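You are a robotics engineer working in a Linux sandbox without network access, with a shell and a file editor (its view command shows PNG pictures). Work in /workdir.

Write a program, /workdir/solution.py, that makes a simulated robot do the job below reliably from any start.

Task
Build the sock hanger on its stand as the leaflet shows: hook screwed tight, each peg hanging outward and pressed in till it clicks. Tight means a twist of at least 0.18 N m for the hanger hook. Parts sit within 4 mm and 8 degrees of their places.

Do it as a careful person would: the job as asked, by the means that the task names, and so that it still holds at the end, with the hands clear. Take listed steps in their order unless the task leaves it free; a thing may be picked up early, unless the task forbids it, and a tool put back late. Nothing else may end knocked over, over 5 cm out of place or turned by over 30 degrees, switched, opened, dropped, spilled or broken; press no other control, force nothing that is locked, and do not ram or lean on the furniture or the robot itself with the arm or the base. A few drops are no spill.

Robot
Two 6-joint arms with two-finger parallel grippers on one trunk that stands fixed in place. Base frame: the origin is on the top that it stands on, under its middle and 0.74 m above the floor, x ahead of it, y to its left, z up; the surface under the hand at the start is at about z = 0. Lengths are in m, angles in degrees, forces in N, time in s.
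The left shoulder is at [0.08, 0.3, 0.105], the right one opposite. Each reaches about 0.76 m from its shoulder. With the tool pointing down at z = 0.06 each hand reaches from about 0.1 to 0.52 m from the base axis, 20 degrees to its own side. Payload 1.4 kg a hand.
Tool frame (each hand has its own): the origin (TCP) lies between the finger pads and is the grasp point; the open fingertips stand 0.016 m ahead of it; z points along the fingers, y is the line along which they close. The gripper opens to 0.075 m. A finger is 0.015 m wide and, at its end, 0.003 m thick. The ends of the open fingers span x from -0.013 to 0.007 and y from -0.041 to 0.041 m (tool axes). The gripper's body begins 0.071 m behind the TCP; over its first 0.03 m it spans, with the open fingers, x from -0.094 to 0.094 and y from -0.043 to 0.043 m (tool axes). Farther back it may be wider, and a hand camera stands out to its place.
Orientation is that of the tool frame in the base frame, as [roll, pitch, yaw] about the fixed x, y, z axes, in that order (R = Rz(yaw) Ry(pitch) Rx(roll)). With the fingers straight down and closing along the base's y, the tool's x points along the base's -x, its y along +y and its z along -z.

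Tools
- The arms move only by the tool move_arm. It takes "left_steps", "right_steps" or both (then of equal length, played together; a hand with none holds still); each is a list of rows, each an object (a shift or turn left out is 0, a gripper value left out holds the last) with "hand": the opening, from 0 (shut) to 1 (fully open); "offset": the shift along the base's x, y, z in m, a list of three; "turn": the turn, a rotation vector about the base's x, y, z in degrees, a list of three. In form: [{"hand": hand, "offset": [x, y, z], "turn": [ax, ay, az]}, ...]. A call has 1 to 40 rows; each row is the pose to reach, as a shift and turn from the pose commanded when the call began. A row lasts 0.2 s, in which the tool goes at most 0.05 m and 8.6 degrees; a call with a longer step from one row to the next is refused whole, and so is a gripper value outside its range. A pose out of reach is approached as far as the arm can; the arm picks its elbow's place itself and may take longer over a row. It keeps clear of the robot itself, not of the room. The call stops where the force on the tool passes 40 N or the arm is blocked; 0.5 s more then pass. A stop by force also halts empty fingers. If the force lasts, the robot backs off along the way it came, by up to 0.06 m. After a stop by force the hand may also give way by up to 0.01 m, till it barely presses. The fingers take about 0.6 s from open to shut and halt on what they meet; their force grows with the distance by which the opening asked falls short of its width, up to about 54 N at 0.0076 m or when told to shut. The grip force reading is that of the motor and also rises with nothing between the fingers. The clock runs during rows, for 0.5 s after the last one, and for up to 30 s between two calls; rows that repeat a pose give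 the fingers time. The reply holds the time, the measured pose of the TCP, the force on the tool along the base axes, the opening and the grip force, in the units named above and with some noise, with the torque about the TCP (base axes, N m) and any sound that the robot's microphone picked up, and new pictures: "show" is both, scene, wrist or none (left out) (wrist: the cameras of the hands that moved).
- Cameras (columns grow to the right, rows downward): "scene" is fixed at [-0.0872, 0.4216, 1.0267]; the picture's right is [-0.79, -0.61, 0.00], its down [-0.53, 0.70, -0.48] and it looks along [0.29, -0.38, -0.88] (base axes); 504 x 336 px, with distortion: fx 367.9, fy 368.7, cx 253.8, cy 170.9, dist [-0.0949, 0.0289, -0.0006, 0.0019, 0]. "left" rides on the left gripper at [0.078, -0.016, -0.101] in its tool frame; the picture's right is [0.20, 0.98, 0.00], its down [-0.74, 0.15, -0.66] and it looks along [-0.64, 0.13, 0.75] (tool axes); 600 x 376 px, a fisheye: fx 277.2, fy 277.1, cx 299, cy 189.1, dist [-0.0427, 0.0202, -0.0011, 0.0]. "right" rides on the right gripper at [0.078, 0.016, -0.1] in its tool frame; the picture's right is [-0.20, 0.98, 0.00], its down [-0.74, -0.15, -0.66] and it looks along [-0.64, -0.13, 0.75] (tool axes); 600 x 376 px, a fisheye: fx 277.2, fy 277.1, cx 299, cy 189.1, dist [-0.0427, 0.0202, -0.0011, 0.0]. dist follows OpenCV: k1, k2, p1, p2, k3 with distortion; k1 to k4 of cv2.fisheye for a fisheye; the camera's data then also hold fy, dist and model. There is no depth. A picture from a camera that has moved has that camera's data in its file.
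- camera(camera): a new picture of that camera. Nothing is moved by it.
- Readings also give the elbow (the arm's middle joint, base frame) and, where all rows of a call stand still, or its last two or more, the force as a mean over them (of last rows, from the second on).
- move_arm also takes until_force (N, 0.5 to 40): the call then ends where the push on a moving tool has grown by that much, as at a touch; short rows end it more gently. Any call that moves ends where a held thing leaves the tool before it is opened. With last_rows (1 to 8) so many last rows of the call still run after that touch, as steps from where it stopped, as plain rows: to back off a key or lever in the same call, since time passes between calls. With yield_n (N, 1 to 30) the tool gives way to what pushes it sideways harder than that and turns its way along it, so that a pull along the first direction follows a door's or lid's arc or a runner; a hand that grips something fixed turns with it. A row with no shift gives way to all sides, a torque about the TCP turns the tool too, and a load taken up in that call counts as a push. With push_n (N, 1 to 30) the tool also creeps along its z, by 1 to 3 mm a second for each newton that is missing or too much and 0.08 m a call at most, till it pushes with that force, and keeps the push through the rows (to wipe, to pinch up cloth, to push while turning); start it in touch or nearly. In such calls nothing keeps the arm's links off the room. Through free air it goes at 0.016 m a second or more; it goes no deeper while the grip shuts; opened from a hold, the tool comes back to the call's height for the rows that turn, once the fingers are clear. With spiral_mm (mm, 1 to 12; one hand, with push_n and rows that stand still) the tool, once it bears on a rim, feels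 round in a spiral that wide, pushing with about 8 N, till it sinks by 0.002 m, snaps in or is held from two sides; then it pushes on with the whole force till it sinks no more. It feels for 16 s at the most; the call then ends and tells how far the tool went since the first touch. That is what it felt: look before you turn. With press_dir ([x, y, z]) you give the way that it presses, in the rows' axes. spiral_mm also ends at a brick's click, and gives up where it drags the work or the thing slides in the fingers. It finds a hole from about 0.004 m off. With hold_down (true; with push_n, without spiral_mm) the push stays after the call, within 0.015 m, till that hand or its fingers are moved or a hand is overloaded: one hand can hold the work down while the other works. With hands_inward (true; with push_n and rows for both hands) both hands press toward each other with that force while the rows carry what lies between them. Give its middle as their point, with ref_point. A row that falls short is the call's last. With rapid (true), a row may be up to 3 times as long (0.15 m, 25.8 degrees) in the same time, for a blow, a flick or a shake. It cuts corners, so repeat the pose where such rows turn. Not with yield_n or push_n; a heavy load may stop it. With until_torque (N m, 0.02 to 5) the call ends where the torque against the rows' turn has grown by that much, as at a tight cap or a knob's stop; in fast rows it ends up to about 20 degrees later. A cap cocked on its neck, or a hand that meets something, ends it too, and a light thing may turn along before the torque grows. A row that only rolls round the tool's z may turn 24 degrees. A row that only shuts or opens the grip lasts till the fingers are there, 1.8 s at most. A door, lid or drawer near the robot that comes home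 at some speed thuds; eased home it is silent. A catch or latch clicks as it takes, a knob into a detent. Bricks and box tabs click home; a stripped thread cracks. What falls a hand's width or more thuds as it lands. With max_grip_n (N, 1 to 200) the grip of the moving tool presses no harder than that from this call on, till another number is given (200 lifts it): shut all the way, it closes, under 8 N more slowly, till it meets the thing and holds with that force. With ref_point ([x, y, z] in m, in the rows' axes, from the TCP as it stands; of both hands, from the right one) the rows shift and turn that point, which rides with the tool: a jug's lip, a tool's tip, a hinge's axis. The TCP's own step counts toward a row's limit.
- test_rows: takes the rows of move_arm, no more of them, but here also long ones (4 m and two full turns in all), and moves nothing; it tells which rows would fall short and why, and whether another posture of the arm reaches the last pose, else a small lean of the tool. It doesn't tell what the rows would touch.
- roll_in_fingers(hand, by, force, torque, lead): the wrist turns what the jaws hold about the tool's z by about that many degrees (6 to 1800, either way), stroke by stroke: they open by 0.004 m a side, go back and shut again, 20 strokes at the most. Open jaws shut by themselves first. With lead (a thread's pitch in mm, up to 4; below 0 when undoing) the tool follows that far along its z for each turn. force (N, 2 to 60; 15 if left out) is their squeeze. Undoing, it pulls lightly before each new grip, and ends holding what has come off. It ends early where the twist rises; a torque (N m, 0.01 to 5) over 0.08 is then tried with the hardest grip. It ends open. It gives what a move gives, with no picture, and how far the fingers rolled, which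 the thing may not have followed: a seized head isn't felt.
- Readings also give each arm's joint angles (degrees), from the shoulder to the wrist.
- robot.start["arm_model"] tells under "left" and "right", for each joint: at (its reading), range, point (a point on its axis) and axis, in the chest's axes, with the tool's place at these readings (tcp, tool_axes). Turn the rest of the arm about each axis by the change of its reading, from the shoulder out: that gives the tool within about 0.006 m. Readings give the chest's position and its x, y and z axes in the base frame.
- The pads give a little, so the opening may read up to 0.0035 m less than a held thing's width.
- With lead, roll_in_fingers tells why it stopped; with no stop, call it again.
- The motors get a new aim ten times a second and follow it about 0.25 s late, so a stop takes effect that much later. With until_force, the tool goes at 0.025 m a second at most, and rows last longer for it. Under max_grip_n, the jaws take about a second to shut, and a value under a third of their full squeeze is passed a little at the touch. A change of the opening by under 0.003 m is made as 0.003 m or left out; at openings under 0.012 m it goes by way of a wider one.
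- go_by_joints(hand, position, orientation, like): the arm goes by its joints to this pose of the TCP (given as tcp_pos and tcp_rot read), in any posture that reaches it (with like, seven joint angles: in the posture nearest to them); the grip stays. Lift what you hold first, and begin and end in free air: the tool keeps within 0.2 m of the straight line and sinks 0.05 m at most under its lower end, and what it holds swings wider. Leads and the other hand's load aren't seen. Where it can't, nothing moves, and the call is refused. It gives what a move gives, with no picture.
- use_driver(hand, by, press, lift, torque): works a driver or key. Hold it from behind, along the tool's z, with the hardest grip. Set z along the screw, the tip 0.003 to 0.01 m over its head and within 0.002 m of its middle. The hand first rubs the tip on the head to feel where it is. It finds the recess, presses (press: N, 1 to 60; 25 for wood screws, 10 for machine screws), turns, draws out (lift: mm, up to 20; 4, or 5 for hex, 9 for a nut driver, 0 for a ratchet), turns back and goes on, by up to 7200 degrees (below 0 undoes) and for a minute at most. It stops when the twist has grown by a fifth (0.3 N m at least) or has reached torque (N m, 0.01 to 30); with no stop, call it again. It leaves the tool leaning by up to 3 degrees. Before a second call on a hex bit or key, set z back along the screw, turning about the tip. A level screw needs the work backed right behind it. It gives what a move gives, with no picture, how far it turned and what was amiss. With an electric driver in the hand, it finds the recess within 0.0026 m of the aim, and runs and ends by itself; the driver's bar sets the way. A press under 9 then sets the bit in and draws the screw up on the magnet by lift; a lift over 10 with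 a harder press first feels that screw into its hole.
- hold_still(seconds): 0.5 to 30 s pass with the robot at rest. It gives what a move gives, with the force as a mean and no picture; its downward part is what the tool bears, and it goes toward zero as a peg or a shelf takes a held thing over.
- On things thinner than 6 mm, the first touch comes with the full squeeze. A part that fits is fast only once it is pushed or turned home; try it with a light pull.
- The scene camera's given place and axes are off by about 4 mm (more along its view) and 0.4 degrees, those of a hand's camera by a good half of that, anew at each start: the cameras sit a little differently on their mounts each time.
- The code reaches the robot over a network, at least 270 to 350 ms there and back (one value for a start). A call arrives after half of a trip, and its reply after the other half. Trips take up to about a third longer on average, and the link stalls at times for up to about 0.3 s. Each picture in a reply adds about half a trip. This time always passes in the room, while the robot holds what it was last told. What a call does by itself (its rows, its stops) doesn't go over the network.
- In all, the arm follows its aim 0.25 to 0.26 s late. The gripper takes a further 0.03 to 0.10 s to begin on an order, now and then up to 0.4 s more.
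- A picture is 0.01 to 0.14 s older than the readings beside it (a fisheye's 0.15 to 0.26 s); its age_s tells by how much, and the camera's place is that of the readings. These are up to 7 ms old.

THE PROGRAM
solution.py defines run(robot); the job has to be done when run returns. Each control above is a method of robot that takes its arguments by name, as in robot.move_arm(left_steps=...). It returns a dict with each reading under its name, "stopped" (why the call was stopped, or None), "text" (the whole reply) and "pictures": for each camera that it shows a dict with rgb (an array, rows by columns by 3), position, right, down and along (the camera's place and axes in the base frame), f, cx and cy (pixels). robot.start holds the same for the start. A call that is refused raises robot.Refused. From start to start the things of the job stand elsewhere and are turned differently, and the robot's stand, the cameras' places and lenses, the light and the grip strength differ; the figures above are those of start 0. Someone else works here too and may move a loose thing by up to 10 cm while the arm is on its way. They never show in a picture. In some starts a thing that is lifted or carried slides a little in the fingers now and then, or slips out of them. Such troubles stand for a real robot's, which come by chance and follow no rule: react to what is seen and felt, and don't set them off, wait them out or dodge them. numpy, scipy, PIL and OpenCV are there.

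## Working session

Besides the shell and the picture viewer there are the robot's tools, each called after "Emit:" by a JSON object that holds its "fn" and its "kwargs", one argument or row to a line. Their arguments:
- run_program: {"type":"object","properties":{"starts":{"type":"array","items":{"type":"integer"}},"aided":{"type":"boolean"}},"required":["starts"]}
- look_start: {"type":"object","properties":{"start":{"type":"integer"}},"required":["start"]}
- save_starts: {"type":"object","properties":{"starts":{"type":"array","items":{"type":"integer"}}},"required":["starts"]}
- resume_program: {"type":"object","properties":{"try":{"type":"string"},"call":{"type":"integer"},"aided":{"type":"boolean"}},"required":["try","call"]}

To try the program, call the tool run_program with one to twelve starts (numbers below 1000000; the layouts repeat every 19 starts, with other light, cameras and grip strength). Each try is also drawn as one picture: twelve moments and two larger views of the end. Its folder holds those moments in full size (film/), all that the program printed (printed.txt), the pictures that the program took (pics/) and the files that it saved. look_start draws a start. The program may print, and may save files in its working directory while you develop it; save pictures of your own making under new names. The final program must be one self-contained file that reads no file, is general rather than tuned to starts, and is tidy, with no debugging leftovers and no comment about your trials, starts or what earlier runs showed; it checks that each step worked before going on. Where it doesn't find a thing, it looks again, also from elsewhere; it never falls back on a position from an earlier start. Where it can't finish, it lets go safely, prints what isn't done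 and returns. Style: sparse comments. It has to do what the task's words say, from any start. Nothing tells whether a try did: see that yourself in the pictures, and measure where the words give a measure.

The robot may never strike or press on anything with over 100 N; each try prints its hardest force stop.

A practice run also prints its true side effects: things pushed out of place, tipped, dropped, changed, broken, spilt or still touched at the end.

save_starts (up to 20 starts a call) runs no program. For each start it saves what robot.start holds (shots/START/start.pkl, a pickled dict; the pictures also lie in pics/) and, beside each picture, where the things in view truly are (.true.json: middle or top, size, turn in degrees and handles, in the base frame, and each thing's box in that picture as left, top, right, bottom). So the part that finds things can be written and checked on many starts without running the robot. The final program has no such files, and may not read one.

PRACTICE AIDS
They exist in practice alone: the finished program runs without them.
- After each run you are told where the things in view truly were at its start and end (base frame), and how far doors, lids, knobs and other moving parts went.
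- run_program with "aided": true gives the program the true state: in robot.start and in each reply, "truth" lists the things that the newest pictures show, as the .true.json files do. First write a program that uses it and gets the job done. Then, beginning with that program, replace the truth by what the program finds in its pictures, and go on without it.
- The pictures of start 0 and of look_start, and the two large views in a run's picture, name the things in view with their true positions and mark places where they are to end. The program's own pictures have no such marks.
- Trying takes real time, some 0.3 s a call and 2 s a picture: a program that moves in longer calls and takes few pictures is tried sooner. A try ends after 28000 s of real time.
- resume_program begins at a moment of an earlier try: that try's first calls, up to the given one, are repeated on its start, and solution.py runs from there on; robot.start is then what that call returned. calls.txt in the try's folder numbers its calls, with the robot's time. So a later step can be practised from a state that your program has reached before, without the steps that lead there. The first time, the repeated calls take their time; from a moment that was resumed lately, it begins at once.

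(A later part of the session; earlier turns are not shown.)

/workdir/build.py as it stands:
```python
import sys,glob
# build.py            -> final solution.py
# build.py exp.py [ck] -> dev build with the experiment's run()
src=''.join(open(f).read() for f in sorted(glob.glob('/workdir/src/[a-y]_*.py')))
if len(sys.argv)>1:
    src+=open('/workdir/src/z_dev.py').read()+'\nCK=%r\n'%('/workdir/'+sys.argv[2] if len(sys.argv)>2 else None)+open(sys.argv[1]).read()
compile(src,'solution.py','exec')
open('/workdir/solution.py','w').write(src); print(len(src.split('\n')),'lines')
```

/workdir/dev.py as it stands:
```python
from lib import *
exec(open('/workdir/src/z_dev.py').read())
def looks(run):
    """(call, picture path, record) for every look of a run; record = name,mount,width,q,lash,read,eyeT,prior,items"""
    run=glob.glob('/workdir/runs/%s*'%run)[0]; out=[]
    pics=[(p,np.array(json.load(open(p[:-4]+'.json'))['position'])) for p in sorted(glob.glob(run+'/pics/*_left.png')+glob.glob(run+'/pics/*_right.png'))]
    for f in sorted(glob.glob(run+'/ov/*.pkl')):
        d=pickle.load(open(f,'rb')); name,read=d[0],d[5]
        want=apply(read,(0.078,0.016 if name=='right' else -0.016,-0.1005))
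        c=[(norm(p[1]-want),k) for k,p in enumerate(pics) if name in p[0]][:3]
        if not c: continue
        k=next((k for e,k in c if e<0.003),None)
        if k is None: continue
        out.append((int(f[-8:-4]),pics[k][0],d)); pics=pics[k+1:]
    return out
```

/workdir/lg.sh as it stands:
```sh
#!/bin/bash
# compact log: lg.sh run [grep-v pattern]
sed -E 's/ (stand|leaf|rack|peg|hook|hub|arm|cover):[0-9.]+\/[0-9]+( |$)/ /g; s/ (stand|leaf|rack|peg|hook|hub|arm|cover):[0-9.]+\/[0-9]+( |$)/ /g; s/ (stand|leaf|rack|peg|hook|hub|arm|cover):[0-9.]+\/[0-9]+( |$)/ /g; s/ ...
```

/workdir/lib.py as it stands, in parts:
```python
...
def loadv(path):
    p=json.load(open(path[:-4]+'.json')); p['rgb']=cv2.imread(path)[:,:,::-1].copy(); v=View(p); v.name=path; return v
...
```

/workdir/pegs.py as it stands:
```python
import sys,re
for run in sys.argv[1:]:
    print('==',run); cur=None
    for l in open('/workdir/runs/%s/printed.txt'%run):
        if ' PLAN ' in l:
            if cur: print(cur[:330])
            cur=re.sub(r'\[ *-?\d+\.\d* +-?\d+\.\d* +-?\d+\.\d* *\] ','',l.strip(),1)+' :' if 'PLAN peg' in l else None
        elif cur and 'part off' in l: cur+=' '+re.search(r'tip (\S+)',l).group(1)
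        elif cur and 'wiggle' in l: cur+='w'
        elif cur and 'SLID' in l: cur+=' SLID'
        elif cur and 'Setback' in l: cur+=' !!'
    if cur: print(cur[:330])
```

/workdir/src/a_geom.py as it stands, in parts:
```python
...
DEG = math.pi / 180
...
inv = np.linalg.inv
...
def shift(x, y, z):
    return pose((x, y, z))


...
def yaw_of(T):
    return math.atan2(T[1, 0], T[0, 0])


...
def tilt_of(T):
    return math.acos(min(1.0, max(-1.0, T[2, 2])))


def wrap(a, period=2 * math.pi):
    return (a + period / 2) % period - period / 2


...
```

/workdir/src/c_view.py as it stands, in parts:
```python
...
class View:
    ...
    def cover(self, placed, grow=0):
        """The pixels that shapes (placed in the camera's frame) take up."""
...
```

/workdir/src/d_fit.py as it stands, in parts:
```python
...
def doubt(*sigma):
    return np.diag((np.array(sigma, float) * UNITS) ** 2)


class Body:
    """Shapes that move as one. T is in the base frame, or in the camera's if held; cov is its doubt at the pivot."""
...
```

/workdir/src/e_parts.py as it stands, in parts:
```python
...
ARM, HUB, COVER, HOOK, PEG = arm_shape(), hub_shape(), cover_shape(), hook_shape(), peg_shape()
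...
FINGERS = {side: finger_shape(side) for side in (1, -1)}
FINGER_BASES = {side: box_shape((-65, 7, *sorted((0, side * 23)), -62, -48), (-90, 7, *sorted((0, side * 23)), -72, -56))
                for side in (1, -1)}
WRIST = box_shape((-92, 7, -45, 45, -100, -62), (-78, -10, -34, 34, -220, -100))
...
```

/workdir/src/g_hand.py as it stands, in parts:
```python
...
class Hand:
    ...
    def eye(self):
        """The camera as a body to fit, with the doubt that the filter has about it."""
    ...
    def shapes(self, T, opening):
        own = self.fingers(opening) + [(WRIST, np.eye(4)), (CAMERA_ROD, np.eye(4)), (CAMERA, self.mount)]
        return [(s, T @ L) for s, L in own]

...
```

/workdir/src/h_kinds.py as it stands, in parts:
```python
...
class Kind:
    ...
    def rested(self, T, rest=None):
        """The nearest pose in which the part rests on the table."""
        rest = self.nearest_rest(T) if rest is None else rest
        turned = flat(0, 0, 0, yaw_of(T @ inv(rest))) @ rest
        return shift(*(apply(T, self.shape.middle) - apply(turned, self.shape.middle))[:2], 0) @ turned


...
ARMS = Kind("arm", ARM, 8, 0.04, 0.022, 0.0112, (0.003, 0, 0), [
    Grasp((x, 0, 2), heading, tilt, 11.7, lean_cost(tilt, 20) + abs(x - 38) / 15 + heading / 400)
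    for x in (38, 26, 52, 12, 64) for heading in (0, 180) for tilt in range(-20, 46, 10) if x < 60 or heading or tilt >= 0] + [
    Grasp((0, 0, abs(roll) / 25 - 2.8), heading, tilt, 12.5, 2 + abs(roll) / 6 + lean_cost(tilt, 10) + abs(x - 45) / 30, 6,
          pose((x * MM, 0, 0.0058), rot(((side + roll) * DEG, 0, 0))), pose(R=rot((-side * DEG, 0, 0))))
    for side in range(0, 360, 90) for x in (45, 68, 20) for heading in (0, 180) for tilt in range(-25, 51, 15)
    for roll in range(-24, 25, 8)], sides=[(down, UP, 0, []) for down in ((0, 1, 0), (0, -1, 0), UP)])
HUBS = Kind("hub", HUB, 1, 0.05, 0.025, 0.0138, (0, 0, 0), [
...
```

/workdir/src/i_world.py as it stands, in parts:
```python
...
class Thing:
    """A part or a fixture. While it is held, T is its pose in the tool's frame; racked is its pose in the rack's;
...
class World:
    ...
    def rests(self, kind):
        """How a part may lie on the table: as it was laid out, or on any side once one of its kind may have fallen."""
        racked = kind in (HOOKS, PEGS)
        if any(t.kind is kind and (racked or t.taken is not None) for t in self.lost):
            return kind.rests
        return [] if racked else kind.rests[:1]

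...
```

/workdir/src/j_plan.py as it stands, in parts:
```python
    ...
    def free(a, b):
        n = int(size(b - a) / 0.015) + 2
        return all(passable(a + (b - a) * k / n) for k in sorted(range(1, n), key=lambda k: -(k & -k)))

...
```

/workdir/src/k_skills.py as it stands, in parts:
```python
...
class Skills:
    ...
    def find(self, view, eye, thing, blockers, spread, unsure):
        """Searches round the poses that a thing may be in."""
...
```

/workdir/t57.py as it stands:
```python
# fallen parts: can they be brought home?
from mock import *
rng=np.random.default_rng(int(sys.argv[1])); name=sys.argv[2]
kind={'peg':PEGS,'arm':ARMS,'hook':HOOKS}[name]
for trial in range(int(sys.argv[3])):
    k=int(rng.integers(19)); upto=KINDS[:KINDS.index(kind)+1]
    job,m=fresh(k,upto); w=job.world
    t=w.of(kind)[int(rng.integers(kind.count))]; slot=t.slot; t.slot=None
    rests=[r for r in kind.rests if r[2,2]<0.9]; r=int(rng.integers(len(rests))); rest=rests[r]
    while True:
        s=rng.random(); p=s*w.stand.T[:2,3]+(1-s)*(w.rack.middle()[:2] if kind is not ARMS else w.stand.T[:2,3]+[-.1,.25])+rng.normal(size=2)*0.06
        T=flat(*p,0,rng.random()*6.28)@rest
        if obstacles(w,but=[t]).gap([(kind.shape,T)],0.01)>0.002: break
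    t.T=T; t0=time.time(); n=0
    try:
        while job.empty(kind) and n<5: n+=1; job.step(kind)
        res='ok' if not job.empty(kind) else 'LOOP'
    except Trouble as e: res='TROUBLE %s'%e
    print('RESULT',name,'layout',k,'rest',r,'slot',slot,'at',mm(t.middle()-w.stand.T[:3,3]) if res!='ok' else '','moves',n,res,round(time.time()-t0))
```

```bash
cd /workdir && cat src/j_plan.py; cat sim.py
```

```text
# ---------------------------------------------------------------- planning

def parking(world, hand, azimuth=65):
    """The tool's pose with the arm folded up, high and pointing to its own side as far as the wall allows."""
    for way in np.arange(azimuth, -40, -5) * DEG * np.sign(hand.chain.base[1]):
        T = pose(hand.chain.base * [1, 1, 0] + rot(UP * way) @ (0.2, 0, 0.3), aim(way, 47 * DEG))
        if Obstacles([], world.sides).gap(hand.shapes(T, STROKE), 0.05) > 0.045:
            break
    return T


def obstacles(world, hand=None, but=(), parked=False):
    """All that stands about; for a hand also the other arm, as it is or as it will be parked."""
    placed = [(t.shape, t.T) for t in world.standing(but)] + [(MAST, np.eye(4))]
    placed += [(POST, pose((*h.chain.base[:2], 0))) for h in world.hands]
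    if world.leaflet and world.leaflet not in but:
        placed.append((LEAFLET, world.leaflet.T @ shift(-0.007, 0, 0)))
    if hand is None:
        return Obstacles(placed, world.sides + [0.01, -0.01])
    other = world.other(hand)
    T = parking(world, other) if parked else None
    return Obstacles(placed + other.links(T), world.sides + [0.01, -0.01], other.balls(T))


def strain(hand, T, opening, around, rise, caution=1.0):
    """The cost of working at T and of rising straight from it; None if the arm can't or the hand would touch."""
    room = hand.room(T)
    if room < 4 * DEG * caution:
        return None
    room = min(room, hand.room(raised(T, rise)))
    shapes = hand.shapes(T, opening)
    if room < 2 * DEG * caution or lowest(shapes[2:]) < 0.005 + 0.003 * caution or lowest(shapes[:2]) < -0.004 + 0.002 * caution:
        return None
    gap = 0.012
    for dz in (0, rise / 2, rise):
        shapes = hand.shapes(raised(T, dz), opening)
        gap = min(around.gap(shapes[2:], gap + 0.003, 0.005) - 0.003, around.gap(shapes[:2], gap - 0.005, -0.002) + 0.005)
        if gap < 0.004 + 0.0016 * caution:
            return None
    if apart(hand.balls(T), around.balls) < 0.01 + 0.01 * caution:
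        return None
    return 1.5 * max(0, 1 - room / (12 * DEG)) + 2 * (1 - gap / 0.012)


def lifted(hand, q, dz):
    """Joint angles that hold the tool higher, leaning it outward as far as that takes."""
    T, _, axes = hand.chain.frames(q)
    for lean in range(0, 61, 10):
        up = hand.chain.solve(pose(T[:3, 3] + dz * UP, rot(-axes[1] * lean * DEG) @ T[:3, :3]))
        if hand.chain.room(up) > 2 * DEG:
            return up
    return None


def route(hand, goal, around, opening, margin, wary):
    """Joint angles to pass through from where the hand is to the goal, keeping clear of everything; or None."""
    def where(q):
        return hand.corrected(hand.chain.tool(q), q)[0]

    def clearance(T, need):
        shapes = hand.shapes(T, opening) + ([(hand.thing.shape, T @ hand.thing.T)] if hand.thing else [])
        return min(lowest(shapes), around.gap(shapes, need + 0.001, need - 0.001))

    def size(d):
        return norm(d * [0.4, 0.4, 0.35, 0.2, 0.2, 0.12], axis=-1)

    def passable(q):
        own = hand.chain.balls(q)
        if apart(own, around.balls) < berth or apart(own[:7], own[16:]) < fold or around.off_walls(own[8:17, 1]) < 0.04:
            return False
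        T = where(q)
        need = min([margin] + [gap - 0.002 + 500 * margin ** 2 * norm(T[:3, 3] - E[:3, 3]) for E, gap in ends])
        return clearance(T, need) >= need

    def free(a, b):
        n = int(size(b - a) / 0.015) + 2
        return all(passable(a + (b - a) * k / n) for k in sorted(range(1, n), key=lambda k: -(k & -k)))

    nodes = [np.clip(hand.q, hand.chain.lo, hand.chain.hi), goal]
    ends, own = [], [hand.chain.balls(q) for q in nodes]
    berth = min([margin + wary + 0.01] + [apart(b, around.balls) - 0.003 for b in own])
    fold = min([margin + wary] + [apart(b[:7], b[16:]) - 0.002 for b in own])
    for T in map(where, nodes):
        shapes = hand.shapes(T, opening) + ([(hand.thing.shape, T @ hand.thing.T)] if hand.thing else [])
        ends.append((T, min(lowest(shapes), around.gap(shapes, margin, -1))))
    checked = {}
    for batch in range(5):
        if batch == 0:
            more = [lifted(hand, nodes[0] + s * (goal - nodes[0]), dz) for s in (0, 0.5, 1) for dz in (0.03, 0.07, 0.12, 0.18)]
        else:
            more = [lifted(hand, nodes[0] + RANDOM.choice([0, 1, RANDOM.random()]) * (goal - nodes[0])
                           + RANDOM.standard_normal(6) * RANDOM.uniform(3, 15) * DEG, RANDOM.uniform(0, 0.16)) for _ in range(20)]
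        nodes += [q for q in more if q is not None and passable(q)]
        Q = np.array(nodes)
        cost = size(Q[:, None] - Q[None]) + 0.01
        for (i, j), ok in checked.items():
            cost[i, j] = cost[j, i] = cost[i, j] * ok
        for _ in range(60):
            length, before = dijkstra(cost, indices=0, return_predecessors=True)
            if np.isinf(length[1]):
                break
            path = [1]
            while path[-1]:
                path.append(before[path[-1]])
            for i, j in (sorted(pair) for pair in zip(path, path[1:])):
                if (i, j) not in checked:
                    checked[i, j] = free(nodes[i], nodes[j])
                if not checked[i, j]:
                    cost[i, j] = cost[j, i] = 0
                    break
            else:
                return [nodes[i] for i in path[::-1]]
    return None
from lib import *
class R: pass
FIX=pickle.load(open('/workdir/fix.pkl','rb'))
def setup(k,upto=None):
    """A Job with the world taken from the truth; kinds in upto are built."""
    r=R(); r.start=shot(k); job=Job(r); w=job.world
    S,L=FIX[k]; w.stand,w.leaflet=Thing(STAND,S),Thing(LEAFLET,L); w.sides=S[1,3]+np.array([-.71,.62])
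    for t in truths(k):
        T=flat(*t['centre'][:2],0,t['yaw']*DEG)
        if t['name']=='hanger arm': w.things.append(Thing(ARM,T@shift(-.0458,0,0),ARMS))
        if t['name']=='hanger hub': w.things.append(Thing(HUB,T,HUBS))
        if t['name']=='hub cover': w.things.append(Thing(COVER,T,COVERS))
        if t['name']=='hanger hook': w.rack=Thing(RACK,raised(T,.008)@inv(HOOK_ON_RACK))
    w.things += [Thing(PEG, w.rack.T @ L, PEGS) for L in PEGS_IN_RACK] + [Thing(HOOK, w.rack.T @ HOOK_ON_RACK, HOOKS)]
    for kind in upto or ():
        for s,t in enumerate(w.of(kind)[:kind.count]):
            t.T=job.place(kind,s); t.slot=s
    return job
```

```bash
cd /workdir && sed -i 's/for roll in range(-24, 25, 8)\]/for roll in range(-32, 33, 8)]/' src/h_kinds.py && (timeout 200 python3 t57.py 1 arm 16 2>&1 | grep -E "RESULT|Error" > o1.txt &) ; cat > t61.py <<'EOF'
# replay Skills.find on recorded looks: does the chosen pose agree with the run's?
from dev import *
class S: pass
for run in sys.argv[1:]:
    for call,path,(name,mount,width,q,lash,read,eyeT,prior,items) in looks(run):
        f=[it for it in items if it[0]=='arm' and not it[2] and not it[5] and it[1][2,3]<0.03 and it[4]>60]
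        if not f or call>460: continue
        view=loadv(path)
        own=[(shapes[side], shift(0, side * width / 2, 0)) for shapes in (FINGERS, FINGER_BASES) for side in (1, -1)]+[(WRIST,np.eye(4))]
        view.free[view.cover([(s, inv(mount) @ L) for s, L in own], 3)] = 0
        out=[]
        for rest in (ARMS.rests[0],ARMS.rests[3]):
            th=Thing(ARM,ARMS.rested(f[0][1],rest),ARMS); th.upset=True
            b=Skills.find(None,view,Body([],eyeT),th,[],doubt(3,3,.15,.1,.1,3),0.001)
            out.append('%d/%d'%(round(tilt_of(b.T)/DEG),round(wrap(yaw_of(b.T)-yaw_of(f[0][1]))/DEG)))
        print(call,out,end='; ',flush=True)
    print()
EOF
python3 t61.py 027_start107 027_start111; cat o1.txt
```

```text
48 ['0/0', '0/0']; 50 ['0/0', '0/0']; 62 ['0/0', '0/0']; 64 ['0/0', '0/0']; 71 ['0/0', '0/0']; 72 ['0/0', '178/0']; 74 ['0/0', '178/0']; 86 ['0/0', '0/0']; 88 ['0/0', '0/0']; 102 ['0/0', '0/0']; 104 ['0/0', '0/0']; 144 ['0/0', '0/0']; 146 ['0/0', '0/0']; 183 ['0/0', '0/0']; 185 ['0/0', '0/0']; 255 ['90/1', '90/0']; 258 ['0/0', '0/0']; 260 ['0/0', '0/0']; 274 ['0/0', '0/0']; 276 ['0/0', '0/0']; 289 ['0/0', '0/0']; 291 ['0/0', '0/0']; 300 ['90/0', '90/0']; 302 ['90/0', '90/0']; 374 ['90/0', '90/0']; 375 ['90/0', '90/0']; 377 ['90/0', '90/0']; 450 ['90/0', '90/0']; 451 ['90/-1', '90/-1']; 453 ['90/0', '90/0']; 
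49 ['0/0', '0/0']; 51 ['0/0', '0/0']; 69 ['0/0', '0/0']; 71 ['0/0', '0/0']; 86 ['0/0', '178/0']; 88 ['0/0', '0/0']; 98 ['0/0', '178/0']; 100 ['0/0', '0/0']; 112 ['0/0', '178/0']; 114 ['0/0', '0/0']; 127 ['0/0', '0/0']; 129 ['0/0', '0/0']; 141 ['0/0', '0/0']; 143 ['0/0', '0/0']; 156 ['0/0', '178/0']; 158 ['0/0', '0/0']; 166 ['178/0', '178/0']; 167 ['0/0', '0/0']; 169 ['0/0', '0/0']; 180 ['0/0', '0/0']; 183 ['0/0', '0/0']; 185 ['0/0', '0/0']; 
RESULT arm layout 8 rest 2 slot 4 at  moves 4 ok 3
RESULT arm layout 18 rest 2 slot 2 at  moves 3 ok 1
RESULT arm layout 15 rest 2 slot 4 at  moves 3 ok 3
RESULT arm layout 6 rest 0 slot 0 at  moves 2 ok 2
RESULT arm layout 8 rest 0 slot 4 at  moves 2 ok 1
RESULT arm layout 2 rest 0 slot 3 at  moves 2 ok 1
RESULT arm layout 14 rest 0 slot 6 at  moves 3 ok 4
RESULT arm layout 11 rest 2 slot 7 at  moves 3 ok 1
RESULT arm layout 16 rest 1 slot 1 at [-94.9  68.5   7.5] moves 1 TROUBLE no way to get the next arm to its place 5
RESULT arm layout 15 rest 0 slot 3 at  moves 3 ok 3
RESULT arm layout 8 rest 0 slot 7 at  moves 3 ok 3
RESULT arm layout 12 rest 0 slot 6 at [ 66.9 102.9   7.5] moves 1 TROUBLE no way to get the next arm to its place 1
RESULT arm layout 12 rest 1 slot 2 at  moves 2 ok 1
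RESULT arm layout 8 rest 1 slot 4 at [  2.4 102.1   7.5] moves 1 TROUBLE no way to get the next arm to its place 2
RESULT arm layout 1 rest 0 slot 1 at  moves 2 ok 1
RESULT arm layout 4 rest 0 slot 6 at  moves 3 ok 5
```

```bash
cd /workdir && python3 undef.py && python3 build.py exp/e6.py
```

```text
undefined set()
unknown attrs set()
unused {'truth', 'state', 'CK'}
2613 lines
```

Emit:
{"fn": "run_program", "kwargs": {
  "starts": [3812,5927]
}}

```text
start 3812: the program ran to its end; ended at 1547 s after 548 calls; force stops 0; side effects: none; picture: runs/028_start3812/film.png
truly, at the start (base frame, m): hanger hub middle [0.255, -0.209, 0.031], turned -110.0 degrees; hub cover middle [0.411, -0.194, 0.009], turned -115.0 degrees; hanger arm middle [0.268, 0.451, 0.008], turned -120.0 degrees; hanger arm middle [0.337, 0.438, 0.008], turned -97.0 degrees; hanger arm middle [0.385, 0.468, 0.008], turned -91.0 degrees; hanger arm middle [0.439, 0.458, 0.008], turned -77.0 degrees; hanger arm middle [0.16, 0.547, 0.008], turned -71.0 degrees; hanger arm middle [0.266, 0.601, 0.008], turned -100.0 degrees; hanger arm middle [0.374, 0.621, 0.008], turned -69.0 degrees; hanger arm middle [0.442, 0.617, 0.008], turned -100.0 degrees; hanger hook middle [0.437, 0.015, 0.054], turned -104.0 degrees; sock peg middle [0.224, 0.113, 0.042], turned -104.0 degrees; sock peg middle [0.273, 0.101, 0.042], turned -104.0 degrees; sock peg middle [0.322, 0.089, 0.042], turned -104.0 degrees; sock peg middle [0.37, 0.078, 0.042], turned -104.0 degrees; sock peg middle [0.208, 0.043, 0.042], turned -104.0 degrees
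truly, at the end (base frame, m): hanger hub middle [0.38, 0.27, 0.101], turned -88.0 degrees; hub cover middle [0.38, 0.27, 0.111], turned -59.0 degrees; hanger arm middle [0.33, 0.214, 0.097], turned -130.0 degrees; hanger arm middle [0.384, 0.195, 0.097], turned -86.0 degrees; hanger arm middle [0.436, 0.22, 0.097], turned -41.0 degrees; hanger arm middle [0.43, 0.326, 0.097], turned 49.0 degrees; hanger arm middle [0.375, 0.345, 0.097], turned 95.0 degrees; hanger arm middle [0.324, 0.32, 0.097], turned 139.0 degrees; hanger arm middle [0.456, 0.275, 0.097], turned 5.0 degrees; hanger arm middle [0.305, 0.266, 0.097], turned -176.0 degrees; hanger hook middle [0.38, 0.27, 0.166], turned -111.0 degrees; sock peg middle [0.371, 0.401, 0.088], turned 94.0 degrees; sock peg middle [0.249, 0.261, 0.088], turned -176.0 degrees; sock peg middle [0.281, 0.357, 0.088], turned 140.0 degrees; sock peg middle [0.207, 0.043, 0.042], turned -103.0 degrees; sock peg middle [0.492, 0.292, 0.006], turned -78.0 degrees
arm:0.94/95 *peg:0.61/314[-0.5 0.5 -0.6 -0.  0.1 -0. ] 0.7s
[543]    part off [ 1.4  3.  14.6 -0.2 -0.4 -0.2] tip 12.8 F [1.6 0.1 2.5] M [-0.03  0.12 -0.01] lag [-0.3 -0.4 -4.1]
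[543]    wiggle
[544] look left eye [ 0.1 -0.   0.  -0.  -0.  -0. ] stand:0.82/443 leaf:0.31/119 hook:0.76/175 peg:0.79/175 peg:0.73/204 peg:0.64/209 peg:0.83/127 cover:0.88/218 hub:0.65/108 arm:0.86/140 arm:0.65/136 arm:0.87/174 arm:0.82/143 arm:0.87/126 arm:0.93/49 arm:0.98/53 arm:0.94/96 *peg:0.64/313[-0.5 0.5 -0.6 -0.  0.1 -0.1] 0.6s
[544]    part off [ 2.5  3.1 14.6  0.  -0.5 -0. ] tip 12.9 F [ 0.1 -0.1  1.6] M [0.02 0.04 0.02] lag [-0.9 -1.9 -3.4]
[544]    part off [ 2.5  3.1 14.6  0.  -0.5 -0. ] tip 12.9 F [ 0.1 -0.1  1.6] M [0.02 0.04 0.02] lag [-0.9 -1.9 -3.4]
Setback: the peg does not go in.
Setback: a place is out of reach.
Setback: a place is out of reach.
Setback: a place is out of reach.
Setback: a place is out of reach.
Setback: a place is out of reach.
Setback: a place is out of reach.
Setback: a place is out of reach.
Setback: a place is out of reach.
[547]     move_arm stopped: stopped in row 2 (left hand): the force on the tool changed by as much as was asked; the commanded pose now lies on the row's line, as far along as the tool got ["stopped in row 2 (left hand): the force on the tool changed by as much as was asked; the commanded pose now lies on the row's line, as far along as the tool got"]
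[548] CHECKPOINT end real 2873s sim 1547.0
[548] stand [378.2 264.6   0. ] yaw 0.2 tilt 0.0
[548]    hook 0 [378.7 264.8 120.9] yaw -112.8 tilt 1.3
[548]    peg 1 [370.6 382.8 107.3] yaw 94.9 tilt 0.4
[548]    peg 3 [257.7 256.2 106.5] yaw -175.0 tilt 0.6
[548]    peg 4 [299.  173.6 106. ] yaw -129.7 tilt 0.5
[548]    peg 2 [288.  342.9 106.9] yaw 138.8 tilt 0.7
[548]    peg 5 [385.9 144.8 106.2] yaw -85.6 tilt 0.8
[548]    peg 6 [468.4 185.3 107.2] yaw -40.4 tilt 0.6
[548]    cover 0 [378.7 264.6 102.6] yaw 77.2 tilt 0.2
[548]    hub 0 [379.4 263.9  70.7] yaw 47.4 tilt 0.5
[548]    arm 3 [347.5 264.3  89.3] yaw -175.1 tilt 0.8
[548]    arm 2 [358.  284.6  89.9] yaw 140.4 tilt 0.2
[548]    arm 7 [408.3 265.1  91.1] yaw 7.5 tilt 2.5
[548]    arm 1 [375.6 294.4  88.8] yaw 94.1 tilt 0.5
[548]    arm 6 [399.1 244.3  87.9] yaw -40.3 tilt 0.9
[548]    arm 4 [357.2 243.9  89.4] yaw -130.6 tilt 0.8
[548]    arm 5 [376.9 235.3  88.2] yaw -85.4 tilt 0.6
[548]    arm 0 [397.9 288.1  88.9] yaw 49.6 tilt 0.4
Not done: placing 2 peg(s), pressing 8 peg(s) in, straightening the hanger.

start 5927: the program ran to its end; ended at 1700 s after 648 calls; force stops 0; side effects: none; picture: runs/028_start5927/film.png
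truly, at the start (base frame, m): hanger hub middle [0.244, -0.437, 0.031], turned -116.0 degrees; hub cover middle [0.432, -0.478, 0.009], turned -54.0 degrees; hanger arm middle [0.161, 0.2, 0.008], turned -89.0 degrees; hanger arm middle [0.264, 0.116, 0.008], turned -85.0 degrees; hanger arm middle [0.327, 0.224, 0.008], turned -103.0 degrees; hanger arm middle [0.435, 0.227, 0.008], turned -84.0 degrees; hanger arm middle [0.163, 0.348, 0.008], turned -65.0 degrees; hanger arm middle [0.298, 0.371, 0.008], turned -126.0 degrees; hanger arm middle [0.385, 0.358, 0.008], turned -115.0 degrees; hanger arm middle [0.552, 0.365, 0.008], turned -117.0 degrees; hanger hook middle [0.414, -0.302, 0.054], turned -101.0 degrees; sock peg middle [0.197, -0.214, 0.042], turned -101.0 degrees; sock peg middle [0.246, -0.223, 0.042], turned -101.0 degrees; sock peg middle [0.295, -0.233, 0.042], turned -101.0 degrees; sock peg middle [0.344, -0.242, 0.042], turned -101.0 degrees; sock peg middle [0.183, -0.285, 0.042], turned -101.0 degrees
truly, at the end (base frame, m): hanger hub middle [0.38, 0.02, 0.101], turned -2.0 degrees; hub cover middle [0.38, 0.02, 0.111], turned 15.0 degrees; hanger arm middle [0.326, -0.032, 0.097], turned -135.0 degrees; hanger arm middle [0.379, -0.055, 0.097], turned -90.0 degrees; hanger arm middle [0.455, 0.018, 0.097], turned 0.0 degrees; hanger arm middle [0.432, -0.034, 0.097], turned -45.0 degrees; hanger arm middle [0.434, 0.072, 0.097], turned 45.0 degrees; hanger arm middle [0.328, 0.074, 0.097], turned 135.0 degrees; hanger arm middle [0.382, 0.095, 0.097], turned 90.0 degrees; hanger arm middle [0.305, 0.022, 0.097], turned 180.0 degrees; hanger hook middle [0.38, 0.019, 0.166], turned -72.0 degrees; sock peg middle [0.289, 0.114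, 0.087], turned 134.0 degrees; sock peg middle [0.474, 0.112, 0.087], turned 44.0 degrees; sock peg middle [0.512, 0.018, 0.087], turned -1.0 degrees; sock peg middle [0.382, 0.152, 0.087], turned 89.0 degrees; sock peg middle [0.286, -0.072, 0.087], turned -136.0 degrees
 bear left miss [ 0.2 -0.4  0.4] rot [-0.1 -0.2 -0.1] F [ 4.5 -3.9  3.4]
[632]    bear left miss [-1.1  0.1 -1.3] rot [-0.   0.3  0. ] F [-2.3  3.3  2.1]
[633]    bear left miss [-0.9 -0.3 -2.4] rot [0.1 0.  0.1] F [-3.2  0.7  6. ]
[634] look right eye [ 0.3 -0.4  0.5 -0.2  0.1 -0.3] stand:0.87/108 leaf:0.37/80 hook:0.86/80 peg:0.68/286 peg:0.65/196 peg:0.87/97 arm:0.80/162 hub:0.82/12 cover:0.85/83 arm:0.87/148 arm:0.72/136 peg:0.70/322 0.4s
[634]    HOME? peg 5 [ 0.5 -0.4  2.2  0.1 -0.2 -0.8] True
[637]    bear right miss [0.9 1.3 0.8] rot [ 0.  -0.3 -0.2] F [3.1 0.8 1.4]
[638]    bear right miss [1.1 0.1 0. ] rot [ 0.3 -0.2 -0.3] F [4.5 2.9 5.4]
[639]    bear right miss [ 0.9 -0.9 -1.4] rot [ 0.5 -0.  -0.4] F [ 4.3  2.6 10. ]
[640]    bear right miss [-0.  -1.  -3.1] rot [ 0.7  0.5 -0.2] F [-1.5 -1.5 10.2]
[641]    bear right miss [-0.8 -1.6 -5. ] rot [ 0.8  0.6 -0.4] F [-4.3 -3.5 14.1]
[642]     move_arm stopped: None ['heard: snap']
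[642]    bear right miss [-1.5 -2.8 -7.5] rot [ 0.7  1.1 -0.2] F [-4.5 -3.5 17.7]
[644] look right eye [-0.4  0.8  0.1  0.  -0.  -0.1] stand:0.88/100 leaf:0.34/81 hook:0.85/75 peg:0.69/287 peg:0.68/321 peg:0.66/199 peg:0.88/62 arm:0.80/158 hub:0.76/8 cover:0.89/79 arm:0.84/150 arm:0.74/140 0.4s
[644] PRESSED 5 True
[647] CHECKPOINT straightening the hanger real 3164s sim 1692.8
[647] SKEW -0.37 Mz 0.0
[648] CHECKPOINT end real 3169s sim 1699.4
[648] stand [385.1  20.1   0. ] yaw 0.4 tilt 0.0
[648]    hook 0 [384.8  20.1 120.3] yaw -70.8 tilt 0.2
[648]    peg 0 [300.6 105.3 106.2] yaw 135.1 tilt 0.2
[648]    peg 6 [470.6 105.1 105.3] yaw 45.1 tilt 0.3
[648]    peg 5 [505.1  18.7 105.9] yaw -0.2 tilt 0.1
[648]    peg 7 [385.7 140.6 105.9] yaw 90.2 tilt 0.1
[648]    peg 2 [300.7 -64.6 105.7] yaw -134.8 tilt 0.7
[648]    peg 1 [265.5  20.8 106. ] yaw -179.6 tilt 0.1
[648]    peg 3 [385.7 -99.7 105.9] yaw -89.6 tilt 0.3
[648]    peg 4 [469.7 -65.2 105.5] yaw -45.6 tilt 0.4
[648]    arm 4 [405.4  -1.1  89.9] yaw -44.5 tilt 1.3
[648]    arm 2 [364.2   0.   90.1] yaw -134.2 tilt 0.7
[648]    arm 5 [414.3  19.2  89.9] yaw 0.4 tilt 0.5
[648]    hub 0 [385.   20.2  70.1] yaw 133.9 tilt 0.2
[648]    cover 0 [385.6  20.2 102. ] yaw 73.7 tilt 0.2
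[648]    arm 6 [406.6  40.2  90. ] yaw 45.4 tilt 0.3
[648]    arm 7 [386.1  49.8  90.1] yaw 90.2 tilt 0.7
[648]    arm 0 [365.5  42.   90. ] yaw 135.5 tilt 1.1
[648]    arm 1 [356.3  20.9  90.1] yaw -179.8 tilt 0.5
[648]    arm 3 [384.7  -9.1  89.9] yaw -88.7 tilt 1.4
The sock hanger is built.
```

```bash
cd /workdir; ./lg.sh 028_start3812 | grep -E "Setback|PLAN|ROOM|SET DOWN|LOSE|SLID|heard|CHECKP|SKEW|TIGHTEN" | tail -42; ./lg.sh 028_start5927 | grep -E "Setback|ROOM|SET DOWN|LOSE|SLID|CHECKP|SKEW|TIGHTEN|PRESS"; python3 pegs.py 028_start3812 028_start5927
```

```text
[0] CHECKPOINT finding the parts real 0s sim 0.0
[12] ROOM before [535.6 349.5 -0. ] yaw 11.9 tilt 0.0
[12] ROOM after [535.6 349.5 -0. ] yaw 11.9 tilt 0.0
[12] CHECKPOINT placing hub(s) real 49s sim 49.6
[12] PLAN hub [ 252.9 -215.6 30.9] left [0, 0, 34]/270/35 slot 0 
[44] CHECKPOINT placing arm(s) real 157s sim 129.1
[44] PLAN arm [436.5 453.3 7.3] left [38, 0, 2]/0/20 slot 0 
[59] PLAN arm [266. 445.5 7.1] left [38, 0, 2]/180/20 slot 4 
[86] PLAN arm [334.9 432.3 7.2] left [38, 0, 2]/0/0 slot 5 
Setback: the arm lies otherwise than it seemed.
[87] PLAN arm [382.8 464.8 7.1] left [38, 0, 2]/0/10 slot 6 
[102] PLAN arm [334.1 432.7 7.1] left [38, 0, 2]/180/0 slot 5 
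[121] PLAN arm [439.9 612.5 7.3] left [38, 0, 2]/180/20 slot 3 
[139] PLAN arm [263.6 596.7 7.4] left [38, 0, 2]/180/20 slot 2 
[154] PLAN arm [372.1 615.3 7.3] left [38, 0, 2]/0/10 slot 7 
[167] PLAN arm [158.6 541.8 7.2] left [38, 0, 2]/180/20 slot 1 
[180] CHECKPOINT placing cover(s) real 668s sim 457.4
[180] PLAN cover [ 409.1 -200.3 9.1] left [0, 0, 6]/285/45 slot 0 
[199] CHECKPOINT placing hook(s) real 733s sim 504.1
[199] PLAN hook [436.5 9.7 53. ] left [0, 8, 55]/90/35 slot 0 
[219] CHECKPOINT tightening the hook real 800s sim 544.2
[284] TIGHTEN True
[288] CHECKPOINT placing peg(s) real 1128s sim 759.3
[288] PLAN peg [320.4 83.2 42.1] left [0, 0, 0]/90/25 slot 4 
[304] PLAN peg [368.5 71.8 42. ] left [3, 0, 2]/180/5 slot 2 
[319] PLAN peg [271.2 95. 42.1] left [0, 0, 0]/90/15 slot 3 
[333] PLAN peg [303. 13.5 42.2] left [0, 0, 0]/90/25 slot 5 
[349] PLAN peg [351.8 1.7 42.1] left [0, 0, 0]/90/35 slot 6 
[363] PLAN peg [222.5 106.6 42.3] left [3, 0, 2]/0/-5 slot 1 
[379] PLAN peg [254.5 25. 42.2] left [0, 0, 0]/90/15 slot 7 
Setback: the peg does not go in.
Setback: a place is out of reach.
Setback: a place is out of reach.
Setback: a place is out of reach.
Setback: a place is out of reach.
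Setback: a place is out of reach.
Setback: a place is out of reach.
Setback: a place is out of reach.
Setback: a place is out of reach.
[548] CHECKPOINT end real 2873s sim 1547.0
[0] CHECKPOINT finding the parts real 0s sim 0.0
[19] ROOM before [501.1 64.3 -0. ] yaw 1.8 tilt 0.0
[29] ROOM after [523.5 59.6 0. ] yaw 2.3 tilt 0.1
[29] CHECKPOINT placing hub(s) real 107s sim 106.5
[57] CHECKPOINT placing arm(s) real 226s sim 177.8
[171] SET DOWN arm [237.1 160.3 0. ] yaw 60.0 tilt 0.0
[196] CHECKPOINT placing cover(s) real 754s sim 545.9
[215] CHECKPOINT placing hook(s) real 824s sim 588.5
[235] CHECKPOINT tightening the hook real 888s sim 633.7
[300] TIGHTEN True
[304] CHECKPOINT placing peg(s) real 1247s sim 847.9
[507] CHECKPOINT pressing peg(s) in real 2202s sim 1391.7
[507] PRESS left {0: '[0, 0, 0]/240/10', 1: '[0, 0, 0]/150/40', 5: '[0, 0, 0]/270/50', 6: '[0, 0, 0]/270/20', 7: '[0, 0, 0]/240/10'} hold [ -2.1 -38.2 121. ] 87 50
[522] PRESSED 5 False
[532] PRESSED 6 True
[544] PRESSED 7 True
[554] PRESSED 0 True
[563] PRESSED 1 False
Setback: a peg did not click.
[566] PRESS right {1: '[0, 0, 0]/240/40', 2: '[0, 0, 0]/180/20', 3: '[0, 0, 0]/120/20', 4: '[0, 0, 0]/90/30', 5: '[0, 0, 0]/90/60'} hold [ 0.2 39.8 119.7] -92 60
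[583] PRESSED 1 True
[594] PRESSED 2 True
[605] PRESSED 3 True
[616] PRESSED 4 True
[625] PRESSED 5 False
Setback: a peg did not click.
[628] PRESS right {5: '[0, 0, 0]/60/40'} hold [-31.9 19.5 121.4] -32 50
[644] PRESSED 5 True
[647] CHECKPOINT straightening the hanger real 3164s sim 1692.8
[647] SKEW -0.37 Mz 0.0
[648] CHECKPOINT end real 3169s sim 1699.4
== 028_start3812
[288] PLAN peg left [0, 0, 0]/90/25 slot 4 : 22.7 16.9 8.9 2.2
[304] PLAN peg left [3, 0, 2]/180/5 slot 2 : 25.8 19.1 7.6 2.9
[319] PLAN peg left [0, 0, 0]/90/15 slot 3 : 24.9 20.4 7.5 1.8
[333] PLAN peg left [0, 0, 0]/90/25 slot 5 : 21.8 19.0 7.2 2.1
[349] PLAN peg left [0, 0, 0]/90/35 slot 6 : 25.4 20.8 7.0 2.7
[363] PLAN peg left [3, 0, 2]/0/-5 slot 1 : 27.0 17.6 7.7 3.2
[379] PLAN peg left [0, 0, 0]/90/15 slot 7 : 25.8 13.4 8.3 5.1 5.3w 5.9w 5.5 5.5 20.8 12.1w 12.2w 12.1 12.1 17.1 5.4 5.4w 5.6w 5.7 5.7 19.6 12.9w 12.7w 12.8 12.8 17.8 13.0w 13.0w 13.1 13.1 16.9 13.1w 13.2w 13.4 13.4 15.9 13.3 12.5 19.6 6.3 6.1w 6.2w 6.1 6.1 18.7 12.8w 12.8w 6.4 6.0w 6.2w 6.0 6.0 19.3 5.8 6.2w 6.1w 6.1 6.1 18.8 6
== 028_start5927
[304] PLAN peg right [3, 0, 2]/180/25 slot 2 : 25.1 19.0 11.7 12.5 16.5 8.3 3.1
[324] PLAN peg right [0, 0, 0]/90/25 slot 4 : 27.2 14.9 6.7 2.8
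[338] PLAN peg right [0, 0, 0]/90/25 slot 3 : 24.6 17.5 6.9 1.9
[352] PLAN peg right [3, 0, 2]/180/25 slot 1 : 25.8 20.0 6.0 2.4
[367] PLAN peg right [0, 0, 0]/90/65 slot 5 : 27.3 18.0 8.4 2.4
[385] PLAN peg right [0, 0, 0]/270/25 slot 0 : 23.3 15.2 12.8w 12.7w 10.1 3.8
[403] PLAN peg right [3, 0, 2]/180/25 slot 1 : 25.8 19.1 7.7 2.4
[416] PLAN peg left [0, 0, 0]/270/25 slot 6 : 24.8 15.5 8.5 2.3
[433] PLAN peg left [0, 0, 0]/90/15 slot 0 : 23.6 17.6 7.1 2.3
[447] PLAN peg right [3, 0, 2]/180/25 slot 2 : 23.2 18.3 8.5 2.6
[463] PLAN peg left [3, 0, 2]/180/25 slot 7 : 27.3 19.4 7.6 2.8
[478] PLAN peg left [0, 0, 0]/90/25 slot 1 : 24.6 16.9 7.3 2.1
[492] PLAN peg right [3, 0, 2]/180/5 slot 2 : 26.5 19.6 7.0 2.2 !! !!/workdir/pegs.py:7: DeprecationWarning: 'count' is passed as positional argument
  cur=re.sub(r'\[ *-?\d+\.\d* +-?\d+\.\d* +-?\d+\.\d* *\] ','',l.strip(),1)+' :' if 'PLAN peg' in l else None
```

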